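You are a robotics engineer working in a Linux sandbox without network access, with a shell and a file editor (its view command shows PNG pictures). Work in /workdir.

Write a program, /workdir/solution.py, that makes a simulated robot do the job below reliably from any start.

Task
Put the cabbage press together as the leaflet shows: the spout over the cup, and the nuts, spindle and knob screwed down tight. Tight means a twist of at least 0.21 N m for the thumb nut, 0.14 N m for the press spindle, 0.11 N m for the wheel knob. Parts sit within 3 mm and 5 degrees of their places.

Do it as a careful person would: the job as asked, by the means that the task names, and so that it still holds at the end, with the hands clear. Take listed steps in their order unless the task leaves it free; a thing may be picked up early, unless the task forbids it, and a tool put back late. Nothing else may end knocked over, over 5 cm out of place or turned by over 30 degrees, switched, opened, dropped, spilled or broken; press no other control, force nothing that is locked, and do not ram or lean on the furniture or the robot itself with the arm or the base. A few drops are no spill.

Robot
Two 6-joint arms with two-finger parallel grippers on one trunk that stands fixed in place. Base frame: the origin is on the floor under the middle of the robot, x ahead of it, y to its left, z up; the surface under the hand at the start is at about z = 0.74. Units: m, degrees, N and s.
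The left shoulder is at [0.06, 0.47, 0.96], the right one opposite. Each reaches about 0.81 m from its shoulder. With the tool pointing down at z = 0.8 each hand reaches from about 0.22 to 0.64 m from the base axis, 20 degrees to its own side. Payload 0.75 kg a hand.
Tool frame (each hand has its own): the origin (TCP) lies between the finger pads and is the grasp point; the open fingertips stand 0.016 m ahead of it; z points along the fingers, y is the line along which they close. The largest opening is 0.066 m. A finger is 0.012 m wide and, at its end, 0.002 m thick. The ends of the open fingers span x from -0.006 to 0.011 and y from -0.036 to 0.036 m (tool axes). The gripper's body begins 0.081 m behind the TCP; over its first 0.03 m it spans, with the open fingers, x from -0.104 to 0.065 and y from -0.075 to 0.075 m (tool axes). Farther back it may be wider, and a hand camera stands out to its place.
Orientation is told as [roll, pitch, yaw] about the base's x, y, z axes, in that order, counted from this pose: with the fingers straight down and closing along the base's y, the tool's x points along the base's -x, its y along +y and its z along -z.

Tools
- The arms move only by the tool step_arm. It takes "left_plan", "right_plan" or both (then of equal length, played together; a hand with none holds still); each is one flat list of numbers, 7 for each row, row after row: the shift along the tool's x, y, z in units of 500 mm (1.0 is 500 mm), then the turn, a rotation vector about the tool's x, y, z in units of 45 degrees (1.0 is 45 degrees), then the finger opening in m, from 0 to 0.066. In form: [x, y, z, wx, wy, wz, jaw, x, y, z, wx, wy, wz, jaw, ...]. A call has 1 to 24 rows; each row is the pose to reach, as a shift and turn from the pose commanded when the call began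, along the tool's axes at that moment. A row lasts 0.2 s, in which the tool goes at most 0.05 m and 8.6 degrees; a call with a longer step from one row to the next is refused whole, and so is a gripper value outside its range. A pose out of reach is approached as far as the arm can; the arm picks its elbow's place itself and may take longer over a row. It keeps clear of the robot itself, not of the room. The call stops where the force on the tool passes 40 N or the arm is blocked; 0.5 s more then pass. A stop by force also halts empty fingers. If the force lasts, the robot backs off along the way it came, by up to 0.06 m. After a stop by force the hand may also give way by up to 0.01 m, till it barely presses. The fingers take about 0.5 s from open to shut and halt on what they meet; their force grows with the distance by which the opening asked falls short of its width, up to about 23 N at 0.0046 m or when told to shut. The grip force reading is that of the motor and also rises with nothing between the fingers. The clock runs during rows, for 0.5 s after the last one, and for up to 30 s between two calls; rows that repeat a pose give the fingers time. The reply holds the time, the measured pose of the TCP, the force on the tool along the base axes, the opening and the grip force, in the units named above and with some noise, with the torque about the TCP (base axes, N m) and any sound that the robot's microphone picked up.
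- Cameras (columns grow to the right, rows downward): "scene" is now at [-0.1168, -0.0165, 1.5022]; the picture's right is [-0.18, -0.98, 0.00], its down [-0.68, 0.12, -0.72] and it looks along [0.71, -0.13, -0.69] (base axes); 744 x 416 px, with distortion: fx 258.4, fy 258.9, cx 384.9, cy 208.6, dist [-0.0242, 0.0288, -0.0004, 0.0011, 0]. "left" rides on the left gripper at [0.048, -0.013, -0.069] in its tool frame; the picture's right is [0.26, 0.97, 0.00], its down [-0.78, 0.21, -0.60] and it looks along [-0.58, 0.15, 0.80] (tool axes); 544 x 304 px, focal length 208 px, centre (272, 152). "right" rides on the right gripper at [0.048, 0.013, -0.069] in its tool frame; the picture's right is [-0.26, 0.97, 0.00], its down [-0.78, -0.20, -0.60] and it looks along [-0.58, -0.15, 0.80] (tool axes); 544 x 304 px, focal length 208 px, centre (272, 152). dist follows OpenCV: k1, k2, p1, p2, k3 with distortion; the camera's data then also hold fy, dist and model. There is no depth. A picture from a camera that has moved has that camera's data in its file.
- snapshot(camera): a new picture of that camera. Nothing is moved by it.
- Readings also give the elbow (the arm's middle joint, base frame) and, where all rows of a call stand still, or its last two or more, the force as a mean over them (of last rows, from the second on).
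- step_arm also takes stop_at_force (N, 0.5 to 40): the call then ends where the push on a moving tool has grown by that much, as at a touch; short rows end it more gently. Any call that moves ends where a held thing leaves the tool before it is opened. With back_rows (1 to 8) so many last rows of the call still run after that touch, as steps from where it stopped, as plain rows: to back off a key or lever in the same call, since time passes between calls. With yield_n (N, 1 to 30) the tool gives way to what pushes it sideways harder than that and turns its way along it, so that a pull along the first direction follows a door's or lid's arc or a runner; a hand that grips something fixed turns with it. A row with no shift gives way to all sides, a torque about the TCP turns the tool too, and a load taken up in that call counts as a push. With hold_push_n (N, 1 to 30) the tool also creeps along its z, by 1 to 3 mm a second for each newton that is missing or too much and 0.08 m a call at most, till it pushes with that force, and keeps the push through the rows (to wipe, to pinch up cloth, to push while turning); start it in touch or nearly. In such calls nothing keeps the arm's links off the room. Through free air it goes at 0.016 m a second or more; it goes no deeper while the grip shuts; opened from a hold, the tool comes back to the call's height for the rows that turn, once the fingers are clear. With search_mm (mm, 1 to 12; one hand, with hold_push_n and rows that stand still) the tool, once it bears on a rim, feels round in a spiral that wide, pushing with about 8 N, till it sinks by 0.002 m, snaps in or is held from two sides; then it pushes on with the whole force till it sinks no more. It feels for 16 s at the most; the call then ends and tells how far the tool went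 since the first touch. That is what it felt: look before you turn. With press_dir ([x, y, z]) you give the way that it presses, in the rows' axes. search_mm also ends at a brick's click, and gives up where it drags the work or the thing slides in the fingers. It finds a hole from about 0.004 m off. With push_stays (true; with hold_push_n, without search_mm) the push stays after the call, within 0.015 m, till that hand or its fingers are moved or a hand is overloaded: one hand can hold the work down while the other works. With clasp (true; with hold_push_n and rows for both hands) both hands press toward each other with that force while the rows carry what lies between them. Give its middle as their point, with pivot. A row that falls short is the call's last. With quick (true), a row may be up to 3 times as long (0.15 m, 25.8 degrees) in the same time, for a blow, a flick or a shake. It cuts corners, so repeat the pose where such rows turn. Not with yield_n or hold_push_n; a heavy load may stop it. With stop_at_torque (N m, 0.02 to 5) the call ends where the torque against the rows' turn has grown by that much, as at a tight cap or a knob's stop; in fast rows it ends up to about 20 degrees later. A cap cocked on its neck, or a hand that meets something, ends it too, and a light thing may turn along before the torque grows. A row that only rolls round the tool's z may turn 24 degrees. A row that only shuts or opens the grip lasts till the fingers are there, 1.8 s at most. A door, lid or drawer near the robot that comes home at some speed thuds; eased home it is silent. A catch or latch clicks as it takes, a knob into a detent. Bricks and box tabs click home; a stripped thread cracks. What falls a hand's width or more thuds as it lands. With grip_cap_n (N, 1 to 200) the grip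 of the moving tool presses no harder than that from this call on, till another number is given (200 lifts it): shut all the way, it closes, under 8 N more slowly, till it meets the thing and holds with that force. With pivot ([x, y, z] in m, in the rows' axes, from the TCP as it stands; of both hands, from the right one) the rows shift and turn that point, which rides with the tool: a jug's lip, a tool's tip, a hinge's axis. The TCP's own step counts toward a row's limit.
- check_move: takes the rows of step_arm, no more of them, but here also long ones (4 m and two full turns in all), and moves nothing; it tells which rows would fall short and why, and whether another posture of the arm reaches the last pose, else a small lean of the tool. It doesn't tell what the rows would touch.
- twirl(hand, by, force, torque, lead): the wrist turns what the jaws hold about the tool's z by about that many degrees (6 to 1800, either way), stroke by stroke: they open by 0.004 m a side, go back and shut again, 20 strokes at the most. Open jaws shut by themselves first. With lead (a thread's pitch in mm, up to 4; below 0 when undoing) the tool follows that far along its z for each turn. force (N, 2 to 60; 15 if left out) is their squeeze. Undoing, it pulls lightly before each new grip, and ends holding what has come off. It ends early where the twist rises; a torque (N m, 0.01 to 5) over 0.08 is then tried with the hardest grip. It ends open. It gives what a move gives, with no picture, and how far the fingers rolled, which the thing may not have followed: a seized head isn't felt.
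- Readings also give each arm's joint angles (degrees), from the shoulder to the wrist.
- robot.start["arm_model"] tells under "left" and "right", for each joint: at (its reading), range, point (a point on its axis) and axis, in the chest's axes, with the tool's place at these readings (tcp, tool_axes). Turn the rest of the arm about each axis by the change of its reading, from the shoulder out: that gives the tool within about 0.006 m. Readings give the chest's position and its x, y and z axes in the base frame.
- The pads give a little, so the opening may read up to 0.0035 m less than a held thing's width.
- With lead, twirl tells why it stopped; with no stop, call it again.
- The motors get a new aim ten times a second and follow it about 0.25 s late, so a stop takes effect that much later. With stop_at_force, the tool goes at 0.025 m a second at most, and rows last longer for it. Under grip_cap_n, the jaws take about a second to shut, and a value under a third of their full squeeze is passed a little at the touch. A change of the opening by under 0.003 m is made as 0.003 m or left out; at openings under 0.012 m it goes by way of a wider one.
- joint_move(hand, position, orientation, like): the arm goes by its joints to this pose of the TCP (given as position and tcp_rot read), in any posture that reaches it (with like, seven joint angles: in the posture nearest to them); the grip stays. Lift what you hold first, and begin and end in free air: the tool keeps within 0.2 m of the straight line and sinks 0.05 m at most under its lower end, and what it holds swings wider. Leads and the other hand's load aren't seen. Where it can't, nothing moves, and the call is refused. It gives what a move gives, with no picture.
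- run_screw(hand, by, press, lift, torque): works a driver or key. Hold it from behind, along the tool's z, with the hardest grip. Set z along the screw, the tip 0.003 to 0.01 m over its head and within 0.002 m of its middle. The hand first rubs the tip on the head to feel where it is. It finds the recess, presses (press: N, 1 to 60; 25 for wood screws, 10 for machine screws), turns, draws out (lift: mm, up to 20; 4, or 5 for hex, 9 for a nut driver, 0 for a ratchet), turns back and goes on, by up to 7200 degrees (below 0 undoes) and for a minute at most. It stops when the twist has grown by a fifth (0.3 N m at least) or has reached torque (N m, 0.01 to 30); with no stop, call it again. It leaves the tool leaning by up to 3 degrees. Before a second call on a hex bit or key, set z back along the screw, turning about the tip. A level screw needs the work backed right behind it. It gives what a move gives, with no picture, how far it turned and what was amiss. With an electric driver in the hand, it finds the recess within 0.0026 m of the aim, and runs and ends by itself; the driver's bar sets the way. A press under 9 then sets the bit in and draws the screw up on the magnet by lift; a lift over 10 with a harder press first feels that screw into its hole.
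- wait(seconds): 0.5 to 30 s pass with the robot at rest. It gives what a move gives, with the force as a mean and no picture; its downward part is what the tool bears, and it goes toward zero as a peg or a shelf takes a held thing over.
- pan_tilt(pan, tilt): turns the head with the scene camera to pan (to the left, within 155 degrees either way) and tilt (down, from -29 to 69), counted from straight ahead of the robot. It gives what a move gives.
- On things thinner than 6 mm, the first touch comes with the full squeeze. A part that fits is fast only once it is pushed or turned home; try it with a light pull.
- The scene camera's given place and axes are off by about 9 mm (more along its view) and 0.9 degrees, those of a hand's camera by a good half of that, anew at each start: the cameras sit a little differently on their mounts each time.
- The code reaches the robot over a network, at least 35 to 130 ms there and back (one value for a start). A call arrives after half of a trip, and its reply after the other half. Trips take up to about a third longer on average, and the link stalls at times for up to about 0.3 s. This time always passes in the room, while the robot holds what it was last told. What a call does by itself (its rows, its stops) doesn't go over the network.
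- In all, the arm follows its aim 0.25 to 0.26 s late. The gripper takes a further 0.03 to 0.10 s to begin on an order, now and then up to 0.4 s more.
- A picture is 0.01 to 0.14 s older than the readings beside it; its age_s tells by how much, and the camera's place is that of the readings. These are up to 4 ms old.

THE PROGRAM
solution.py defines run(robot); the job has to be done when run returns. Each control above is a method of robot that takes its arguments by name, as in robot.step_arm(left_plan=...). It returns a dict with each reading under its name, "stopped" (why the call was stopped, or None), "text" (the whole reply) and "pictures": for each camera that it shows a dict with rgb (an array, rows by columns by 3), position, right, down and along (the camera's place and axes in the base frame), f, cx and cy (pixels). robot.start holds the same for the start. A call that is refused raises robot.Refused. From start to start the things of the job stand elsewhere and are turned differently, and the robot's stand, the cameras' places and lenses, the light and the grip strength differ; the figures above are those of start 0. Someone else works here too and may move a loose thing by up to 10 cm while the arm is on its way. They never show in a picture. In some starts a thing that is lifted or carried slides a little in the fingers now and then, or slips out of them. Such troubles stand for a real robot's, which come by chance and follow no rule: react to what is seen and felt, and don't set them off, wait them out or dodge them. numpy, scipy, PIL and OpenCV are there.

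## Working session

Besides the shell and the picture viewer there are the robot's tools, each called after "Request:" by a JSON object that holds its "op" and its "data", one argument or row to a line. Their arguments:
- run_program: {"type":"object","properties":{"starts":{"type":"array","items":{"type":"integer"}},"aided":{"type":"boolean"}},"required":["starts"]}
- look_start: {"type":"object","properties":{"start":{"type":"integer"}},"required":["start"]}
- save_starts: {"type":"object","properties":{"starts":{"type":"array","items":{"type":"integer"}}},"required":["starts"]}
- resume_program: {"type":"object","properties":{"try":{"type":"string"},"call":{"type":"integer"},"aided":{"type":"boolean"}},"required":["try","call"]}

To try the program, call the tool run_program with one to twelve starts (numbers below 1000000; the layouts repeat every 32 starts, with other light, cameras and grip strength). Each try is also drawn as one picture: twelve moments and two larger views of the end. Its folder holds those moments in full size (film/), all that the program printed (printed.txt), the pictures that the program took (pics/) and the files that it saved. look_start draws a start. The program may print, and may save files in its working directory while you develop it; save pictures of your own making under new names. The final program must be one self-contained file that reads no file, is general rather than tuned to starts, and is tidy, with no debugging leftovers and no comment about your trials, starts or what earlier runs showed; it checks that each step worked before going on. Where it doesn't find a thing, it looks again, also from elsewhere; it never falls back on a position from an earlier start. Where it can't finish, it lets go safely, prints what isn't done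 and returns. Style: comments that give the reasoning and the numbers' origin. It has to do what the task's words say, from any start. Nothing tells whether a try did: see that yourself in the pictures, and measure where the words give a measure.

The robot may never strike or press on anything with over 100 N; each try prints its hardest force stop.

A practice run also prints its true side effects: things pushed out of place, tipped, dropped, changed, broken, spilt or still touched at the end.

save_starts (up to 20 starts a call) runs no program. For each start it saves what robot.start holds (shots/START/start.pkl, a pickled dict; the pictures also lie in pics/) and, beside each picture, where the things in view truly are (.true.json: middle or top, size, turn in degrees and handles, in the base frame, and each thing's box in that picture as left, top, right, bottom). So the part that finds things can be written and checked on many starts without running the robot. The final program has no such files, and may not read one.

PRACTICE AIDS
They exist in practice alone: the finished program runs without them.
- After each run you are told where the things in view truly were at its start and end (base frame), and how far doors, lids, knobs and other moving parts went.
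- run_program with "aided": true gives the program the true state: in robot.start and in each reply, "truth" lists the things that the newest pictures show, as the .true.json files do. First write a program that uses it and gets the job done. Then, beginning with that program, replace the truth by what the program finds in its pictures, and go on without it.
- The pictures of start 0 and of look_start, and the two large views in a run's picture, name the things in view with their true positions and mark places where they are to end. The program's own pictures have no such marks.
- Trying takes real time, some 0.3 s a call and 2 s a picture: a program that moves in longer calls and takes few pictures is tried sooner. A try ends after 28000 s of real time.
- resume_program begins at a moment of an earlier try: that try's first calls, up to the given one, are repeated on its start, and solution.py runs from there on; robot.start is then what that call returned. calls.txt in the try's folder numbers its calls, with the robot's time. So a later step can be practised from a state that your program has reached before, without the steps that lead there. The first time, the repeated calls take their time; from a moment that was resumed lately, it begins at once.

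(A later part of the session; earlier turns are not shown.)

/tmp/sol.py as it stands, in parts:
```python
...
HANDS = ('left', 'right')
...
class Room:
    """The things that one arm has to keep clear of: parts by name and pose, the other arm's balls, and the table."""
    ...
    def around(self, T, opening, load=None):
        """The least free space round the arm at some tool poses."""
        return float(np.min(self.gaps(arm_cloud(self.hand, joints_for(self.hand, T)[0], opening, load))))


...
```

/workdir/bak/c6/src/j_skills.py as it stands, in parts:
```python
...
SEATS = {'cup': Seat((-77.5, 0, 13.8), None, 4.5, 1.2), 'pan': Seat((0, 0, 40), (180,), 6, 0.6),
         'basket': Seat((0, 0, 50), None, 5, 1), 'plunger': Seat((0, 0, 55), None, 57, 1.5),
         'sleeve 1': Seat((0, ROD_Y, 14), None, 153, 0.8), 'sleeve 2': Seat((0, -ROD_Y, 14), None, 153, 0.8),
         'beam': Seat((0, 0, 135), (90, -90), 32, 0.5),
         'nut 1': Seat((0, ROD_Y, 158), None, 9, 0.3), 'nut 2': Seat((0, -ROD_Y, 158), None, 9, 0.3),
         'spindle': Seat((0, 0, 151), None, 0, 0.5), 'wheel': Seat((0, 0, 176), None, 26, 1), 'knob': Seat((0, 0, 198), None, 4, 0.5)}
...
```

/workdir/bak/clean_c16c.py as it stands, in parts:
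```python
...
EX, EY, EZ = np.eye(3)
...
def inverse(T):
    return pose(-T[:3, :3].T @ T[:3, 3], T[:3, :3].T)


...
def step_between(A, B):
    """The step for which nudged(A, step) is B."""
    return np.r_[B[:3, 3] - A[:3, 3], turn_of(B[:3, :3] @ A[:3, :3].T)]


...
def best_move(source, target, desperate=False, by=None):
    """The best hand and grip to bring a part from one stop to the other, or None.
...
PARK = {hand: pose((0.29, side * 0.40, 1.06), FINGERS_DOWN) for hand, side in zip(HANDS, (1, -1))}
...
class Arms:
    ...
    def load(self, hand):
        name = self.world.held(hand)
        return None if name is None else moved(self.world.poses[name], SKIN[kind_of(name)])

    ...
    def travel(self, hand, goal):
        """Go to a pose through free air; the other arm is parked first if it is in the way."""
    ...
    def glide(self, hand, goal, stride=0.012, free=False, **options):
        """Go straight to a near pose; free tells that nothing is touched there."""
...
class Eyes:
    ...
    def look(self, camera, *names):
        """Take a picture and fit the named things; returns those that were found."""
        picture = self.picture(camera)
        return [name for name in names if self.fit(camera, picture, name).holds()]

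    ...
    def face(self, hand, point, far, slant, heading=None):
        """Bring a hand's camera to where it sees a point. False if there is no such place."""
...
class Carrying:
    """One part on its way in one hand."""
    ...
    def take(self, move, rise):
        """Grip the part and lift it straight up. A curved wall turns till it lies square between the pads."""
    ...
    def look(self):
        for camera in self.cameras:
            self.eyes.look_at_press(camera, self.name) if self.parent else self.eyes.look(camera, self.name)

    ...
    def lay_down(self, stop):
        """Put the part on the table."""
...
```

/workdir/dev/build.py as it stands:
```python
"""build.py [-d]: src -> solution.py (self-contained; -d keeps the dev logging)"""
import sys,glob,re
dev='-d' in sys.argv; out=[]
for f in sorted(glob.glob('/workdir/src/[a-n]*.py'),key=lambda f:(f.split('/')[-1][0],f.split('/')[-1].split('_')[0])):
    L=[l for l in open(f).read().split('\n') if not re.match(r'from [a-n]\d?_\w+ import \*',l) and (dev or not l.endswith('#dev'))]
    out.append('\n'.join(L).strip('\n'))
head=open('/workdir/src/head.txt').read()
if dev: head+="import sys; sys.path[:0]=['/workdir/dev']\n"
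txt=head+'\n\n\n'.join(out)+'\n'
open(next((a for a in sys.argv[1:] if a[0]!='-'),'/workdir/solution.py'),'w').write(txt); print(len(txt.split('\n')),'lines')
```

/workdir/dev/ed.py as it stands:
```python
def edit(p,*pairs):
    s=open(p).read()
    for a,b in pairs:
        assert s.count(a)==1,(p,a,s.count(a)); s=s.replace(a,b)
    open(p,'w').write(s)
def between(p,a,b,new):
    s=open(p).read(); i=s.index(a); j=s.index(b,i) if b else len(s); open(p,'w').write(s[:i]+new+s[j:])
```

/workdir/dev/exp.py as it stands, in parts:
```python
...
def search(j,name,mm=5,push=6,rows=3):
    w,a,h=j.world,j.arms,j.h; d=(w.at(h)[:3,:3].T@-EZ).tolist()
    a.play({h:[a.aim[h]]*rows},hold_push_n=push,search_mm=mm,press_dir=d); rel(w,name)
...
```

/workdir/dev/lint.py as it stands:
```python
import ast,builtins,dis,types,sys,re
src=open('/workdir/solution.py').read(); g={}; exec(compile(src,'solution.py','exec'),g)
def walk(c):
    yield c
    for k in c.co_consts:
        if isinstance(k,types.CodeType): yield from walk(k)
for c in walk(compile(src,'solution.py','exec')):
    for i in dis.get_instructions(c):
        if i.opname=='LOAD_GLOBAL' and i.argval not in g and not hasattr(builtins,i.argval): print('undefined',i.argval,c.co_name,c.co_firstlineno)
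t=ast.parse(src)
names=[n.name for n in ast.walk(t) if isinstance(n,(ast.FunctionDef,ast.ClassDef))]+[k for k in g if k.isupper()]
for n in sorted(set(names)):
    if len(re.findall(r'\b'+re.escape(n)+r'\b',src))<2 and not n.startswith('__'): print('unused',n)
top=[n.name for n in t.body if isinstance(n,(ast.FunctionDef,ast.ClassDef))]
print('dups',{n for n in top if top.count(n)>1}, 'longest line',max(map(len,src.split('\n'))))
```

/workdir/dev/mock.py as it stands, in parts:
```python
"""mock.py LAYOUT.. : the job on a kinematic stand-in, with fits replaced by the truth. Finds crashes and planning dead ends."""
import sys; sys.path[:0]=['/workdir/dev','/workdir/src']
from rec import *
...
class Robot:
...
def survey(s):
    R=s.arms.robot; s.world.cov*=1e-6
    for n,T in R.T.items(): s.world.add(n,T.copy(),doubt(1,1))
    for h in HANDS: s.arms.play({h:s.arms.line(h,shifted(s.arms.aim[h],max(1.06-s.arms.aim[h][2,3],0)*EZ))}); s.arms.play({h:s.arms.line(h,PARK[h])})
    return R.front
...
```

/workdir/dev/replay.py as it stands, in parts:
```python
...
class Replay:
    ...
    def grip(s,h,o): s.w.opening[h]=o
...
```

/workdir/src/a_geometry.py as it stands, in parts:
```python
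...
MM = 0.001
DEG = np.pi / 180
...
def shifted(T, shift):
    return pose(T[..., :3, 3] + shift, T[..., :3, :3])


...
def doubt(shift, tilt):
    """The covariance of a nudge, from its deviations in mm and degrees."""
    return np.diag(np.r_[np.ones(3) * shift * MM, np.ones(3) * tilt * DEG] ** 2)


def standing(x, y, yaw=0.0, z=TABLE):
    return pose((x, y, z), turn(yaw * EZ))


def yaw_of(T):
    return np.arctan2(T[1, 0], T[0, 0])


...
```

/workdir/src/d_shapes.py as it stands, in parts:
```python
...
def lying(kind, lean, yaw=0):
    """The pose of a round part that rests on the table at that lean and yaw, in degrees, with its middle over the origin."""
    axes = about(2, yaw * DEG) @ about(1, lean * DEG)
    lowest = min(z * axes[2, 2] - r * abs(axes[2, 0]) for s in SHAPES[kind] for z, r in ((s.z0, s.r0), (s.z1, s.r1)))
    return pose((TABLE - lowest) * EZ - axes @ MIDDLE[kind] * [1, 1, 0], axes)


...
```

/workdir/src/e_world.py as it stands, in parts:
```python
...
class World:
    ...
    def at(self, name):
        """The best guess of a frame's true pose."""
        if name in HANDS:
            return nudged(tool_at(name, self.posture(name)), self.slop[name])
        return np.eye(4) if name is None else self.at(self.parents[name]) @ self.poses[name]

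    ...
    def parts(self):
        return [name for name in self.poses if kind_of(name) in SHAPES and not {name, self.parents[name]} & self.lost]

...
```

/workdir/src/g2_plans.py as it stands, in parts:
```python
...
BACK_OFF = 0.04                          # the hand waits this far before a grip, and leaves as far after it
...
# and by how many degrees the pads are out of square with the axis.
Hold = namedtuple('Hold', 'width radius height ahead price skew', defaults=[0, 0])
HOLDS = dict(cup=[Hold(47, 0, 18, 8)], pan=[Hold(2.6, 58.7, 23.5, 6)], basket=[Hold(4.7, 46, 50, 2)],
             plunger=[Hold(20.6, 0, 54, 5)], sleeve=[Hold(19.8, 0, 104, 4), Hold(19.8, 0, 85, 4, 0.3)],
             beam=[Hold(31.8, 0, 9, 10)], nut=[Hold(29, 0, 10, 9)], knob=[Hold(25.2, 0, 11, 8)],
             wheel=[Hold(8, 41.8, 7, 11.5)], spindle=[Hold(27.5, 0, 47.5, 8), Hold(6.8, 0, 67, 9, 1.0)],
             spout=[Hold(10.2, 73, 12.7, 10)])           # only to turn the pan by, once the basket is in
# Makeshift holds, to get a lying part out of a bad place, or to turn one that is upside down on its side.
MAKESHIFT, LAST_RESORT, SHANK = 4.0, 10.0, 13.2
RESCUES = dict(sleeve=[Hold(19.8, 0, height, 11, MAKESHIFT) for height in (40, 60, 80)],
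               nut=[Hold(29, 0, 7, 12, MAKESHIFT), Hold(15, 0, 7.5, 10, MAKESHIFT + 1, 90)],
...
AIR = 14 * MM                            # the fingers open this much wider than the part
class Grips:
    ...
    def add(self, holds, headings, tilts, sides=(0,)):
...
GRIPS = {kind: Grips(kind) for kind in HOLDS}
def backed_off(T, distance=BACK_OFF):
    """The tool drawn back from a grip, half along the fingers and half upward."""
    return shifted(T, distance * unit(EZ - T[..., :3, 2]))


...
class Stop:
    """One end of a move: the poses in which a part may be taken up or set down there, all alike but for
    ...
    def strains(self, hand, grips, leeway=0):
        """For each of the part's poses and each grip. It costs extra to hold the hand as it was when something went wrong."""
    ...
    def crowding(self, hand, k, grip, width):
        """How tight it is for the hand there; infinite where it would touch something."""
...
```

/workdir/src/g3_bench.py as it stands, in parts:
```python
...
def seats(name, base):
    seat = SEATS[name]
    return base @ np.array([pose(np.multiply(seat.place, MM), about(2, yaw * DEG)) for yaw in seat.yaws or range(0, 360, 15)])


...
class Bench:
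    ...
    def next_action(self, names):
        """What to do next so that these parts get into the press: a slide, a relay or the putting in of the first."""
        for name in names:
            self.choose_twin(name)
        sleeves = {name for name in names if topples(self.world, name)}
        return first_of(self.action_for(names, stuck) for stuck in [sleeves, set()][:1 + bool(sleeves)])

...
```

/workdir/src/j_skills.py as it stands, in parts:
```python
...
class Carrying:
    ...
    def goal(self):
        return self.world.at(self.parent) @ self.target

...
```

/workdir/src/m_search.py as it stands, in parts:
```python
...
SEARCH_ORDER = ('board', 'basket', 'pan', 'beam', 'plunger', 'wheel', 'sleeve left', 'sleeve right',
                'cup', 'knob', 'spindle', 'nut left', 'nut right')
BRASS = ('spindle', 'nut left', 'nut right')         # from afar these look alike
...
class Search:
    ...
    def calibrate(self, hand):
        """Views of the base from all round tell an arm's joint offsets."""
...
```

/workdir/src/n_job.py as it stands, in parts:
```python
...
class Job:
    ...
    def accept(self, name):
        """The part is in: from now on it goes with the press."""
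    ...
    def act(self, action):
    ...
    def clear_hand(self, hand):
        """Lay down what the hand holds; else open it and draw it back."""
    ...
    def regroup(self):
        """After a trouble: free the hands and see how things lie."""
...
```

```bash
cd /workdir/dev; export OMP_NUM_THREADS=1 OPENBLAS_NUM_THREADS=1; nproc; cat > t8.py <<'E'
import sys; sys.path[:0]=['/workdir/dev','/workdir/src']
from mock import *
def state(bx=.55,by=-.101,byaw=60,base=(.40,-.06)):
    R=Robot(264); S['quiet']=True; j=Job(R); j.survey(); w=j.world
    return R,j
R,j=state()
w=j.world
for n in w.parts(): print(n,w.at(n)[:3,3].round(3),round(yaw_of(w.at(n))/DEG))
def put(n,T): R.T[n]=T; w.add(n,T.copy(),doubt(1,1))
home=w.at('base')
put('board',standing(.614,-.112,-126*DEG))
put('beam',standing(.55,-.101,60*DEG))
put('wheel',standing(.405,-.251,-172*DEG))
put('nut right',standing(.374,.28)); put('nut left',standing(.657,.173)); put('knob',standing(.535,.419))
put('spindle',shifted(lying('spindle',83,-154),[.577,-.252,0]))
for base in (home,standing(.42,.06),standing(.42,.15)):
  put('base',base)
  for n in list(SEATS)[:6]: put(n,seats(n,base)[0])
  src=Stop(w,'beam',w.at('beam'))
  G=GRIPS['beam']
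  for h in HANDS:
    st=src.strains(h,G.poses)[0]
    for k in np.flatnonzero(np.isfinite(st)):
        T=w.at('beam')@G.poses[k]; way=np.array([T, backed_off(T, 0.3 * BACK_OFF), backed_off(T)])
        gaps={n:round(Room(w,h,{n:U},floor=False).around(way,G.widths[k]+AIR)/MM,1) for n,U in src.others.items()}
        print(h,k,round(st[k],2),round(src.crowding(h,0,G.poses[k],G.widths[k]),2),{n:g for n,g in gaps.items() if g<10})
  print()
E
python3 t8.py; grep -n "def take" -A62 ../src/j_skills.py; ls ../runs/068_start264/pics | sed -n '150,200p' | tr '\n' ' '
```

```text
1
base [0.539 0.108 0.74 ] 0
leaflet [0.731 0.111 0.74 ] -1
board [ 0.608 -0.116  0.74 ] -126
cup [0.381 0.173 0.74 ] 0
spindle [ 0.552 -0.041  0.747] 19
nut left [0.652 0.171 0.74 ] 0
sleeve left [ 0.644 -0.067  0.751] -126
sleeve right [ 0.611 -0.111  0.751] -126
basket [0.534 0.338 0.74 ] 0
knob [0.53  0.417 0.74 ] 0
nut right [0.376 0.096 0.74 ] 0
pan [0.326 0.317 0.739] 82
beam [ 0.493 -0.152  0.74 ] 88
plunger [ 0.395 -0.099  0.74 ] 0
wheel [ 0.399 -0.254  0.74 ] 69
right 15 1.27 inf {'board': -1.9}
right 17 0.62 10.39 {'board': -0.7}
right 19 0.3 10.34 {'board': -0.6}
right 21 0.29 10.32 {'board': -0.6}
right 24 0.18 inf {'board': -1.1}
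right 26 0.21 inf {'board': -1.8}

right 15 1.27 inf {'board': -1.9}
right 17 0.62 10.39 {'board': -0.7}
right 19 0.3 10.34 {'board': -0.6}
right 21 0.29 10.32 {'board': -0.6}
right 24 0.18 inf {'board': -1.1}
right 26 0.21 inf {'board': -1.8}

right 15 1.27 inf {'board': -1.9}
right 17 0.62 10.39 {'board': -0.7}
right 19 0.3 10.34 {'board': -0.6}
right 21 0.29 10.32 {'board': -0.6}
right 24 0.18 inf {'board': -1.1}
right 26 0.21 inf {'board': -1.8}

50:    def take(self, move, rise):
51-        """Grip the part and lift it straight up. A curved wall turns till it lies square between the pads."""
52-        arms, world, name, hand = self.arms, self.world, self.name, self.hand
53-        self.approach(move)
54-        self.shut(move)
55-        world.attach(name, hand)
56-        world.loosen(name, world.play(name, (0.7, 2, 0.7), (1, 1.5, 1), 4 * (kind_of(name) in BY_WALL)))
57-        self.check(arms.glide(hand, shifted(world.at(hand), rise * EZ)), 'lifting')
58-        self.eyes.look(hand, name)
59-        note('   in hand', (step_between(inverse(move.grip), world.poses[name]) / ([MM] * 3 + [DEG] * 3)).round(1))  #dev
60-
61-    def foot(self):
62-        return self.world.poses[self.name][:3, 3]
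63-
64-    def goal(self):
65-        return self.world.at(self.parent) @ self.target
66-
67-    def miss(self):
68-        """Where the part's foot is, seen from its goal."""
69-        return self.world.at(self.name)[:3, 3] - self.goal()[:3, 3]
70-
71-    def tool_for(self, height):
72-        return shifted(self.goal(), height * EZ) @ inverse(self.world.poses[self.name])
73-
74-    def look(self):
75-        for camera in self.cameras:
76-            self.eyes.look_at_press(camera, self.name) if self.parent else self.eyes.look(camera, self.name)
77-        note('   AT', self.name, (self.miss() / MM).round(1), 'lean', (self.world.at(self.name)[:2, 2] / DEG).round(1)); truth_of(kind_of(self.name))  #dev
78-
79-    def arrive(self, stop, parent):
80-        """Carry the part to above the stop's best pose for it."""
81-        world, goal = self.world, best_goal(stop, self.hand)
82-        if goal is None:
83-            raise Trouble(f'the {self.name} lies badly in the hand')
84-        self.parent, self.target = parent, inverse(world.at(parent)) @ goal
85-        self.arms.travel(self.hand, self.tool_for(stop.rise))
86-        world.loosen(self.name, world.play(self.name, (0.3, 0.1, 0.3), (0.7, 0.7, 0.3)))
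87-
88-    def call_watcher(self, height):
89-        """The other hand's camera comes to see the guide from the side."""
90-        if len(self.cameras) == 1 and self.eyes.face(OTHER[self.hand], self.goal()[:3, 3] + height * EZ, 0.2, 55 * DEG):
91-            self.cameras.append(OTHER[self.hand])
92-
93-    def line_up(self, height):
94-        """Bring the part over its guide, by what the cameras see."""
95-        for above, across in ((12 * MM, 2 * MM), (5 * MM, 1 * MM)):
96-            self.look()
97-            if self.miss()[2] > height + above - 4 * MM or above < 6 * MM:
98-                self.arms.settle(self.hand, self.tool_for(height + above), self.foot(), across, upward=3 * MM)
99-
100-    def bear_down(self, height, within, guided=False):
101-        """Lower the part to that height, and wiggle it while it is held up. True if it got there."""
102-        arms = self.arms
103-        self.check(arms.dip(self.hand, self.foot(), self.miss()[2] - height + PRESS), 'lowering')
104-        for radius in (2.5, 4, 6) if guided else (1.2, 2.2, 3.2):
105-            note('   DOWN', self.name, (self.miss() / MM).round(1), 'wanted', round(height / MM, 1))  #dev
106-            if self.miss()[2] < height + within:
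107-                break
108-            self.check(arms.wiggle(self.hand, self.foot(), self.goal()[:3, 3], radius * MM, PRESS + 1 * MM, guided), 'wiggling')
109-        self.world.loosen(self.name, self.world.play(self.name, (0.5, 0.1, 0.5), (0.5, 1, 0.3)))
110-        self.look()
111-        return self.miss()[2] < height + within
112-
--
231:    def take_hold(self):
232-        arms, world = self.arms, self.world
233-        for hand in HANDS:
234-            arms.jaw[hand] = POST_OPENING
235-            arms.travel(hand, self.ways[hand][0] @ pose(-BACK_OFF * EZ))
236-            if not self.eyes.look_at_press(hand):
237-                raise Trouble('the press is not where it was')
238-        planned, self.start = self.start, world.at('base')
239-        for hand in HANDS:
240-            grip = shifted(self.ways[hand][0], post_of(hand, self.start) - post_of(hand, planned))
241-            arms.settle(hand, grip, across=2.5 * MM, upward=5 * MM, tries=2)
242-        self.set_jaws(0)
243-        self.held = {hand: world.at(hand)[:3, 3] - post_of(hand, self.start) for hand in HANDS}
244-
245-    def set_jaws(self, opening):
246-        self.arms.jaw = dict.fromkeys(HANDS, opening)
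247-        self.arms.play({hand: [self.arms.aim[hand]] for hand in HANDS})
248-
249-    def pull(self, way):
250-        """The hands' forces. As read from the arms' bend, the bare base takes 11 N a hand, and each part 0.35 of
251-        its weight more. Once the nuts hold all together, the hands also bear some of the weight."""
252-        built = [kind_of(name) for name in self.world.parts() if self.world.parents[name] == 'base']
253-        lift = 6 * (built.count('nut') == 2)
254-        drag = (11 + 3.2 * sum(WEIGHT.get(kind, 0) for kind in built) - 0.6 * lift) * way
255-        couple = 0.2 * drag[1] * EX      # the plate's friction acts some 17 mm in front of the rods
256-        return np.array([drag + couple, drag - couple]) + lift * EZ
257-
258-    def eased(self, forces, goals):
259-        """The forces with a squeeze along the rods' line that spares the harder pressed arm.
260-
261-        An arm's first joint gives way at about 9 N m, and the pads slip along the fingers at about 20 N.
262-        """
263-        levers = np.array([(T[:3, 3] - SHOULDER[hand]) * [1, 1, 0] for hand, T in zip(HANDS, goals)])
264-        trials = forces + np.arange(-10, 11)[:, None, None] * np.array([EY, -EY])
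265-        twists, pushes = np.cross(levers, trials)[..., 2], (trials * levers).sum(-1) / np.linalg.norm(levers, axis=1)
266-        return trials[((twists / 9) ** 6 + (pushes / 20) ** 6).sum(1).argmin()]
267-
268-    def pose_at(self, hand, share):
269-        """Where the hand is after that share of the way."""
270-        way = self.ways[hand]
271-        post = post_of(hand, nudged(self.start, share * step_between(self.start, self.goal)))
272-        return pose(post + self.held[hand], nudged(way[0], share * step_between(way[0], way[-1]))[:3, :3])
273-
274-    def haul(self):
275-        """Take up the force on the spot, then go by stretches of 25 mm at most. A hand that lags behind pulls harder in the next."""
276-        way = (self.goal - self.start)[:3, 3] * [1, 1, 0]
277-        count, forces, trim = int(np.ceil(size(way) / 0.025)), self.pull(unit(way)), np.zeros(3)
278-        for stretch in range(count + 3):
279-            goals = [self.pose_at(hand, min(stretch / count, 1)) for hand in HANDS]
280-            stopped = self.arms.haul([shifted(T, trim) for T in goals], self.eased(forces, goals), unit(way))
281-            misses = np.array([(T - self.world.at(hand))[:3, 3] * [1, 1, 0] for hand, T in zip(HANDS, goals)])
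282-            note('   SLID', stretch, count, (misses[:, :2] / MM).round(1).tolist(), self.eased(forces, goals).round().tolist())  #dev
283-            if stopped or min(self.world.opening.values()) < 3.5 * MM:
284-                raise Trouble(f'sliding the press: {stopped or "a hand has lost its rod"}')
285-            if size(misses[0] - misses[1]) > 0.035:
286-                raise Trouble('the press turns instead of sliding')
287-            if 0 < stretch < count:
288-                misses[:, 1] = misses[:, 1].mean()               # the rods' distance cannot change
289-                forces += np.clip(0.2 * misses / MM, -2, 2)      # across its length an arm gives 5 mm for each N
290-            elif stretch and size(misses.mean(0)) < 4 * MM:
291-                break
292-            elif stretch:                                        # only its place is trimmed: turning it on the spot takes too much force
293-                trim += np.clip(misses.mean(0), -0.01, 0.01)
208_left.png 210_left.json 210_left.png 217_left.json 217_left.png 221_left.json 221_left.png 223_left.json 223_left.png 225_left.json 225_left.png 234_left.json 234_left.png 237_left.json 237_left.png 239_left.json 239_left.png 241_left.json 241_left.png 244_left.json 244_left.png 247_left.json 247_left.png 249_left.json 249_left.png 252_left.json 252_left.png 257_left.json 257_left.png 261_left.json 261_left.png 264_left.json 264_left.png 266_left.json 266_left.png 269_left.json 269_left.png 272_left.json 272_left.png 274_left.json 274_left.png 277_left.json 277_left.png 280_left.json 280_left.png 284_left.json 284_left.png 286_right.json 286_right.png 288_right.json 288_right.png 
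```

```bash
cd /workdir/dev; export OMP_NUM_THREADS=1 OPENBLAS_NUM_THREADS=1; cat > /tmp/e.py <<'E'
from ed import edit
edit('/workdir/src/g2_plans.py',
("""Hold = namedtuple('Hold', 'width radius height ahead price skew', defaults=[0, 0])
""","""Hold = namedtuple('Hold', 'width radius height ahead price skew', defaults=[0, 0])
MAKESHIFT, LAST_RESORT, SHANK = 4.0, 10.0, 13.2
"""),
("""             beam=[Hold(31.8, 0, 9, 10)], nut=[Hold(29, 0, 10, 9)], knob=[Hold(25.2, 0, 11, 8)],
""","""             nut=[Hold(29, 0, 10, 9)], knob=[Hold(25.2, 0, 11, 8)],
             # Close beside the peg board, which is 11 mm thick, the beam is taken by its upper edge to be laid aside.
             beam=[Hold(31.8, 0, 9, 10), Hold(31.8, 0, 12, 12, LAST_RESORT), Hold(31.8, 0, 14, 13.5, LAST_RESORT + 1)],
"""),
("""on its side.
MAKESHIFT, LAST_RESORT, SHANK = 4.0, 10.0, 13.2
""","""on its side.
"""))
E
python3 -c "import sys; sys.path.insert(0,'.'); exec(open('/tmp/e.py').read())"; sed -n 12,24p ../src/g2_plans.py; sed -n 8,49p ../src/j_skills.py; grep -n "GRIPS\[\|HOLDS\[" ../src/*.py | cut -c1-170
cat > t8.py <<'E'
import sys; sys.path[:0]=['/workdir/dev','/workdir/src']
from mock import *
for shift in map(float,sys.argv[1:]):
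  R=Robot(264); S['quiet']=True; j=Job(R); j.survey(); w=j.world
  def put(n,T): R.T[n]=T; w.add(n,T.copy(),doubt(1,1))
  put('board',standing(.614,-.112,-126*DEG))
  put('beam',standing(.55+.84*shift*MM,-.101-.54*shift*MM,(60 if shift<6 else 54)*DEG))
  put('wheel',standing(.405,-.251,-172*DEG))
  put('nut right',standing(.374,.28)); put('nut left',standing(.657,.173)); put('knob',standing(.535,.419))
  put('spindle',shifted(lying('spindle',83,-154),[.577,-.252,0]))
  base=standing(.42,.06); put('base',base)
  for n in list(SEATS)[:6]: put(n,seats(n,base)[0]); j.accept(n); R.on.add(n)
  j.loose=None; t0=time.process_time()
  for _ in range(7):
    a=j.bench.next_action(j.todo)
    if a is None: print('none'); break
    print(shift,a.what,a.name,a.how[0][:3,3].round(3) if a.what=='slide' else (a.how.hand,round(a.how.cost,1),a.how.grip[:3,3].round(4),a.how.goal[:3,3].round(3)),round(time.process_time()-t0),flush=True)
    try: j.act(a)
    except Trouble as t: print(t); j.regroup()
    if 'beam' not in j.todo: break
  print(R.worst)
E
timeout 100 python3 t8.py 2 11
```

```text
# and by how many degrees the pads are out of square with the axis.
Hold = namedtuple('Hold', 'width radius height ahead price skew', defaults=[0, 0])
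MAKESHIFT, LAST_RESORT, SHANK = 4.0, 10.0, 13.2
HOLDS = dict(cup=[Hold(47, 0, 18, 8)], pan=[Hold(2.6, 58.7, 23.5, 6)], basket=[Hold(4.7, 46, 50, 2)],
             plunger=[Hold(20.6, 0, 54, 5)], sleeve=[Hold(19.8, 0, 104, 4), Hold(19.8, 0, 85, 4, 0.3)],
             nut=[Hold(29, 0, 10, 9)], knob=[Hold(25.2, 0, 11, 8)],
             # Close beside the peg board, which is 11 mm thick, the beam is taken by its upper edge to be laid aside.
             beam=[Hold(31.8, 0, 9, 10), Hold(31.8, 0, 12, 12, LAST_RESORT), Hold(31.8, 0, 14, 13.5, LAST_RESORT + 1)],
             wheel=[Hold(8, 41.8, 7, 11.5)], spindle=[Hold(27.5, 0, 47.5, 8), Hold(6.8, 0, 67, 9, 1.0)],
             spout=[Hold(10.2, 73, 12.7, 10)])           # only to turn the pan by, once the basket is in
# Makeshift holds, to get a lying part out of a bad place, or to turn one that is upside down on its side.
RESCUES = dict(sleeve=[Hold(19.8, 0, height, 11, MAKESHIFT) for height in (40, 60, 80)],
               nut=[Hold(29, 0, 7, 12, MAKESHIFT), Hold(15, 0, 7.5, 10, MAKESHIFT + 1, 90)],


class Carrying:
    """One part on its way in one hand."""

    def __init__(self, arms, eyes, name, hand):
        self.arms, self.eyes, self.world, self.name, self.hand = arms, eyes, arms.world, name, hand
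        self.cameras, self.parent, self.target = [hand], None, None

    def check(self, stopped, doing):
        if stopped:
            raise Trouble(f'{doing} the {self.name}: {stopped}')

    def approach(self, move):
        """Bring the open fingers round the part."""
        arms, world, name, hand = self.arms, self.world, self.name, self.hand
        arms.jaw[hand] = min(move.width + AIR, WIDE)
        planned = world.at(name)
        arms.travel(hand, backed_off(planned @ move.grip))
        for distance in (0.02, 0):
            if not self.eyes.look(hand, name):
                world.drop(name)
                raise Trouble(f'the {name} is not where it was')
            if planned[:3, 2] @ world.at(name)[:3, 2] < np.cos(25 * DEG):
                raise Trouble(f'the {name} lies otherwise than it seemed')
            arms.settle(hand, backed_off(world.at(name) @ move.grip, distance), across=1.5 * MM, tries=2 if distance else 4)
        self.eyes.look(hand, name)

    def shut(self, move):
        world, name = self.world, self.name
        self.arms.grip(self.hand, 0)
        opening = world.opening[self.hand] + 1 * MM      # the pads give
        if abs(opening - move.width) < 3.5 * MM:
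            return
        if name != 'spindle' or abs(opening - SHANK * MM) > 2 * MM or lean_of(world.at(name)) < 20 * DEG:
            world.drop(name)
            raise Trouble(f'the grip on the {name} is {opening / MM:.0f} mm wide')
        tool, T = world.at(self.hand), world.at(name)    # it has turned on the table till its shank lies square between the pads
        angle = wrap(2 * (np.arctan2(*tool[1::-1, 1]) + np.pi / 2 - np.arctan2(*T[1::-1, 2]))) / 2
        pads = pose(carry(tool, 0.012 * EZ))
        world.loosen(name, doubt(np.array([4, 4, 1]), 3), step_between(T, pads @ pose(axes=about(2, angle)) @ inverse(pads) @ T))

../src/g2_plans.py:42:            self.add(HOLDS[kind], headings, np.arange(-50, 51, 10), (1, -1))
../src/g2_plans.py:44:            self.add(HOLDS[kind], headings, np.arange(-110, 111, 10))
../src/g2_plans.py:90:        balls = moved(self.poses[0] @ grips, np.vstack([BODY_BALLS, finger_cloud(GRIPS[kind_of(self.name)].widths.min())]))
../src/g2_plans.py:121:    grips, options, rows = GRIPS[by or kind_of(source.name)], [], []
../src/g3_bench.py:224:        grips, seat, onward = GRIPS[kind_of(name)], seat_stop(world, name, others), np.inf
../src/k_screws.py:31:        self.thread, self.hold = THREADS[kind_of(name)], HOLDS[kind_of(name)][0]
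2.0 relay beam ('right', np.float64(13.8), array([-0.002,  0.   ,  0.027]), array([ 0.522, -0.087,  0.74 ])) 2
6 s: laying the beam aside.
the grip on the beam is 1 mm wide
2.0 relay beam ('right', np.float64(14.9), array([-0.002,  0.   ,  0.027]), array([ 0.445, -0.168,  0.74 ])) 4
32 s: laying the beam aside.
the grip on the beam is 1 mm wide
2.0 relay beam ('right', np.float64(15.4), array([-0.007,  0.   ,  0.026]), array([ 0.445, -0.168,  0.74 ])) 7
55 s: laying the beam aside.
2.0 slide base [0.398 0.04  0.74 ] 7
82 s: sliding the base.
2.0 put beam ('right', np.float64(0.7), array([-0.003,  0.   ,  0.018]), array([0.398, 0.04 , 0.875])) 8
115 s: putting the beam in.
(-0.0051313623682834025, 't=21')
11.0 relay beam ('right', np.float64(22.5), array([-0.002,  0.   ,  0.027]), array([ 0.529, -0.092,  0.74 ])) 2
6 s: laying the beam aside.
the grip on the beam is 1 mm wide
11.0 relay beam ('right', np.float64(23.6), array([-0.002,  0.   ,  0.027]), array([ 0.415, -0.138,  0.74 ])) 4
33 s: laying the beam aside.
the grip on the beam is 1 mm wide
11.0 relay beam ('right', np.float64(24.3), array([-0.002,  0.   ,  0.027]), array([ 0.415, -0.138,  0.74 ])) 7
57 s: laying the beam aside.
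the grip on the beam is 1 mm wide
11.0 relay beam ('right', np.float64(25.0), array([-0.002,  0.   ,  0.027]), array([ 0.415, -0.138,  0.74 ])) 9
81 s: laying the beam aside.
the grip on the beam is 1 mm wide
11.0 relay beam ('right', np.float64(25.7), array([-0.002,  0.   ,  0.027]), array([ 0.415, -0.138,  0.74 ])) 11
106 s: laying the beam aside.
the grip on the beam is 1 mm wide
11.0 relay beam ('right', np.float64(26.4), array([-0.002,  0.   ,  0.027]), array([ 0.415, -0.138,  0.74 ])) 13
130 s: laying the beam aside.
the grip on the beam is 1 mm wide
11.0 relay beam ('right', np.float64(27.1), array([-0.002,  0.   ,  0.027]), array([ 0.415, -0.138,  0.74 ])) 16
155 s: laying the beam aside.
the grip on the beam is 1 mm wide
(-0.005124255593508402, 't=169')
```

```bash
cd /workdir/dev; cat stub.py; cat rec.py | cut -c1-180 | head -70; grep -n "def survey" -A32 ../src/m_search.py; grep -n "def lay_down" -A25 ../src/j_skills.py; ls layouts | tr '\n' ' '
```

```text
import sys; sys.path[:0]=['/workdir/dev','/workdir/src']
from rec import *
from n_job import *
import sys; sys.path[:0]=['/workdir/dev','/workdir/src']
import pickle,copy as _copy,time,os,numpy as np
np.set_printoptions(precision=3,suppress=True,linewidth=200)
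_f=None; S=dict(n=0,t=0.,stdout=not os.getcwd().startswith('/workdir/runs'),quiet=False,truth=None)
def note(*a):
    global _f
    if S['quiet']: return
    if S['stdout']: return print(*a)
    if _f is None: _f=open('log.txt','a')
    print(*a,file=_f,flush=True)
log=note
def note_call(arms,control,args):
    r=arms.reading; S['n']+=1; S['t']=r.get('time_s',0); hs=[h for h in('left','right') if h+'_plan' in args or args.get('hand')==h]
    o={k:(np.round(v,3).tolist() if isinstance(v,(list,float)) else v) for k,v in args.items() if not k.endswith('_plan') and k!='hand'}
    s=' '.join(f"{h[0].upper()} n={len(args.get(h+'_plan',[]))//7} p={(arms.world.at(h)[:3,3]*1000).round(1)} F={r[h+'_ft_force']} w={r[h+'_gripper_width']*1000:.1f}/{r[h+'_gripper
    if not S['stdout']:
        if control=='step_arm': S['pending']=(S['n'],hs,dict(arms.world.joints),{h:arms.world.held(h) for h in hs},bool(r['stopped']) or len(o)>0,{h:r[h+'_ft_force'] for h in hs})
    extra=[l for l in r['text'].split('\n') if l.strip() and not l.startswith(('time_s','left_','right_','chest','head','left joints','right joints','stops so far'))]
    note(f"      #{S['n']} t={S['t']} {control if control!='step_arm' else ''} {s} {o or ''} {'STOP '+r['stopped'] if r['stopped'] else ''} {' | '.join(extra)}")
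def note_aim(arms):
    if not S['stdout']: pickle.dump((*S['pending'],dict(arms.aim)),open('lag.pkl','ab'))
def note_picture(world,camera,reply):
    S['n']+=1; S['truth']=reply.get('truth'); shot=reply['pictures'][camera]
    if not S['stdout']:
        import cv2
        w=_copy.copy(world); w.cov=w.cov.astype(np.float32); os.makedirs('w',exist_ok=True)
        pickle.dump((w,camera,{k:v for k,v in shot.items() if k!='rgb'},S['truth']),open(f"w/{S['n']}.pkl",'wb'))
        cv2.imwrite(f"w/{S['n']}.png",shot['rgb'][...,::-1])
    note(f"      #{S['n']} picture {camera}")
def note_fit(fit,found):
    if found is None or not fit.count: return note(f"        fit {fit.name}: out of sight")
    s=fit.step/([1e-3]*3+[np.pi/180]*3)
    note(f"        fit {fit.name}: {'ok ' if found else 'NO '} q={fit.quality:.2f} n={fit.count} sur={fit.surprise:.0f} step={s.round(1)}")
def checkpoint(job,label):
    note(f"==== {label} after call {S['n']} t={S['t']} cpu={time.process_time():.0f}")
    if not S['stdout']:
        r=job.arms.robot; job.arms.robot=job.robot=None; pickle.dump((job,S['n']),open(f"ck{S['n']}.pkl",'wb')); job.arms.robot=job.robot=r
def resume(robot,run,n):
    job,S['n']=pickle.load(open(f'/workdir/runs/{run}/ck{n}.pkl','rb')); job.arms.robot=job.robot=robot
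    if not hasattr(job.arms,'roughness'): job.arms.bias={h:np.zeros(6) for h in('left','right')}; job.arms.roughness={h:np.ones(6) for h in('left','right')}
    w=job.world; w.__dict__.setdefault('rivals',{n:[] for n in w.poses}); w.__dict__.setdefault('mishaps',dict(left=[],right=[]))
    for k,v in type(job.search)(job.arms,job.eyes).__dict__.items(): job.search.__dict__.setdefault(k,v if k!='tumbled' else True)
    note('resumed',run,n,'time',robot.start.get('time_s')); return job
def truth_of(*words):
    for t in S['truth'] or []:
        if any(w in t['name'] for w in words): note('        TRUTH',t['name'],t['centre'],'yaw',t['yaw'],'tilt',t['tilt'],t['foot_top_z'],{k:v for k,v in t.items() if k not in('nam
def note_survey(world,front):
    if S['stdout']: return
    pickle.dump(({n:world.at(n) for n in world.parts()},front),open('layout.pkl','wb')); note('SURVEYED t',S['t'],'front',round(front,3),'cpu',round(time.process_time()))
393:    def survey(self):
394-        """Find the whole kit; returns the x of the table's near edge."""
395-        world, arms = self.world, self.arms
396-        world.lost.update(SEARCH_ORDER)
397-        self.tumbled = False
398-        for hand in HANDS:
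399-            arms.glide(hand, shifted(world.at(hand), max(PARK[hand][2, 3] - world.at(hand)[2, 3], 0.01) * EZ), 0.03, free=True)
400-        for pan, tilt in ((0, 50), (-10, 45), (10, 55)):
401-            arms.call('pan_tilt', pan=pan, tilt=tilt)
402-            overview = self.overview()
403-            world.add('scene camera', overview.told, doubt(9, 0.9))
404-            if self.spot_large(overview, 'base', *self.area):
405-                break
406-        else:
407-            raise Trouble('not found: the base')
408-        x, y = world.at('base')[:2, 3]
409-        if not self.spot_large(overview, 'leaflet', (x + 0.08, y - 0.2), (x + 0.3, y + 0.2)):
410-            world.forget('leaflet')
411-        for hand in HANDS:
412-            self.calibrate(hand)
413-        front = self.front_edge(overview)
414-        self.area = (front, y - 0.44), (min(x + 0.28, 0.78), y + 0.47)
415-        self.find(overview)
416-        for kind in ('nut', 'sleeve'):
417-            if world.at(kind + ' left')[1, 3] < world.at(kind + ' right')[1, 3]:
418-                world.swap(kind + ' left', kind + ' right')
419-        note_survey(world, front)  #dev
420-        return front
421-
422-    def update(self):
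423-        """After a trouble: see where the press stands, and find what is no longer where it was."""
424-        world, overview = self.world, self.overview()
425-        x, y = world.at('base')[:2, 3]
161:    def lay_down(self, stop):
162-        """Put the part on the table."""
163-        self.arrive(stop, None)
164-        self.look()
165-        self.arms.settle(self.hand, self.tool_for(8 * MM), self.foot(), across=4 * MM, upward=3 * MM, tries=2)
166-        self.check(self.arms.glide(self.hand, self.tool_for(-PRESS), 0.004), 'lowering')
167-        self.release()
168-        self.world.assume(self.name, None, self.goal(), np.eye(6)[2:5], (0.3 * MM, 0.3 * DEG, 0.3 * DEG))
169-        if lean_of(self.goal()) > 20 * DEG:
170-            self.world.suspect(self.name)
171-        self.look()
172-
173-
174-class Aiming:
175-    """The pan, which turns freely on the pedestal, is turned there till its spout points at the cup."""
176-
177-    def __init__(self, arms, eyes, name):
178-        self.arms, self.eyes, self.world, self.name = arms, eyes, arms.world, name
179-
180-    def measure(self):
181-        """By what angle the pan has yet to be turned."""
182-        world, name = self.world, self.name
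183-        hands = sorted(HANDS, key=lambda hand: range_to(hand, world.at(name)[:3, 3]))
184-        if not any(self.eyes.find_mouth(hand) for hand in hands):
185-            hand = first_of(hand for hand in hands if self.eyes.face(hand, world.at(name)[:3, 3], 0.22, 15 * DEG))
186-            if hand:
0.pkl 1.pkl 10.pkl 11.pkl 12.pkl 13.pkl 14.pkl 15.pkl 16.pkl 17.pkl 18.pkl 19.pkl 2.pkl 20.pkl 21.pkl 22.pkl 23.pkl 24.pkl 25.pkl 26.pkl 27.pkl 28.pkl 29.pkl 3.pkl 30.pkl 31.pkl 4.pkl 5.pkl 6.pkl 7.pkl 8.pkl 9.pkl 
```

```bash
cd /workdir/dev; export OMP_NUM_THREADS=1 OPENBLAS_NUM_THREADS=1; python3 build.py; python3 lint.py; cp ../solution.py ../bak/clean_c17.py; diff ../bak/clean_c16c.py ../bak/clean_c17.py; grep -n "def calibrate" -A14 ../src/m_search.py
cat > ../solution.py <<'E'
import sys; sys.path[:0]=['/workdir/dev','/workdir/src']
from rec import *
from n_job import *
def run(robot):
    j=Job(robot); w,arms,eyes=j.world,j.arms,j.eyes
    P,front=pickle.load(open(f"/workdir/dev/layouts/{int(os.getcwd().split('start')[-1])%32}.pkl",'rb'))
    for n,T in P.items(): w.add(n,T,doubt(np.array([7,7,.5]),np.array([.3,.3,2])))
    for h in HANDS: arms.glide(h, shifted(w.at(h), max(PARK[h][2, 3] - w.at(h)[2, 3], 0.01) * EZ), 0.03, free=True)
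    arms.travel('left',PARK['left'])
    j.search.calibrate('right')
    eyes.face('right',w.at('beam')[:3,3],.22,30*DEG); eyes.look(h,'base','beam')
    G=GRIPS['beam']; prices=G.prices.copy()
    for p in (10,11):
        G.prices=np.where(prices==p,0,np.inf)
        try:
            here=Stop(w,'beam',standing(*w.at('beam')[:2,3],yaw_of(w.at('beam'))))
            m=best_move(Stop(w,'beam',w.at('beam')),here)
            c=Carrying(arms,eyes,'beam',m.hand); c.take(m,.07)
            print(p,'held',m.hand,w.opening[m.hand],(step_between(inverse(m.grip), w.poses['beam']) / ([MM] * 3 + [DEG] * 3)).round(1),w.at('beam')[:3,3],[ (t['centre'],t['tilt']) for t in S['truth'] or [] if 'beam' in t['name']])
            c.lay_down(here); print(p,'laid',w.at('beam')[:3,3])
        except Trouble as t:
            print(p,'TROUBLE',t); j.clear_hand('right')
            if 'beam' in w.lost: break
E
```

```text
2968 lines
dups set() longest line 150
997a998
> MAKESHIFT, LAST_RESORT, SHANK = 4.0, 10.0, 13.2
1000c1001,1003
<              beam=[Hold(31.8, 0, 9, 10)], nut=[Hold(29, 0, 10, 9)], knob=[Hold(25.2, 0, 11, 8)],
---
>              nut=[Hold(29, 0, 10, 9)], knob=[Hold(25.2, 0, 11, 8)],
>              # Close beside the peg board, which is 11 mm thick, the beam is taken by its upper edge to be laid aside.
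>              beam=[Hold(31.8, 0, 9, 10), Hold(31.8, 0, 12, 12, LAST_RESORT), Hold(31.8, 0, 14, 13.5, LAST_RESORT + 1)],
1004d1006
< MAKESHIFT, LAST_RESORT, SHANK = 4.0, 10.0, 13.2
374:    def calibrate(self, hand):
375-        """Views of the base from all round tell an arm's joint offsets."""
376-        middle, seen = self.world.at('base')[:3, 3] + 0.05 * EZ, []
377-        for far, slant, aside in ((0.33, 35, 0), (0.27, 45, -45), (0.27, 45, 45), (0.22, 25, 0), (0.25, 60, 0)):
378-            if self.eyes.face(hand, middle, far, slant * DEG, heading_to(hand, middle) + aside * DEG):
379-                if not seen:
380-                    self.find_fingers(hand)
381-                seen.append('base' in self.eyes.look(hand, 'base', hand))
382-        if sum(seen) < 3:
383-            raise Trouble(f'the {hand} camera does not find the base')
384-
385-    def front_edge(self, overview):
386-        """The x of the table's near edge, or of what hides it: the first line across that is an edge nearly all along."""
387-        base, eye = self.world.at('base')[:3, 3], inverse(self.world.at('scene camera'))
388-        xs, ys = np.arange(base[0] - 0.125, PLATFORM.high[0], -2 * MM), base[1] + np.linspace(-0.3, 0.3, 60)
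```

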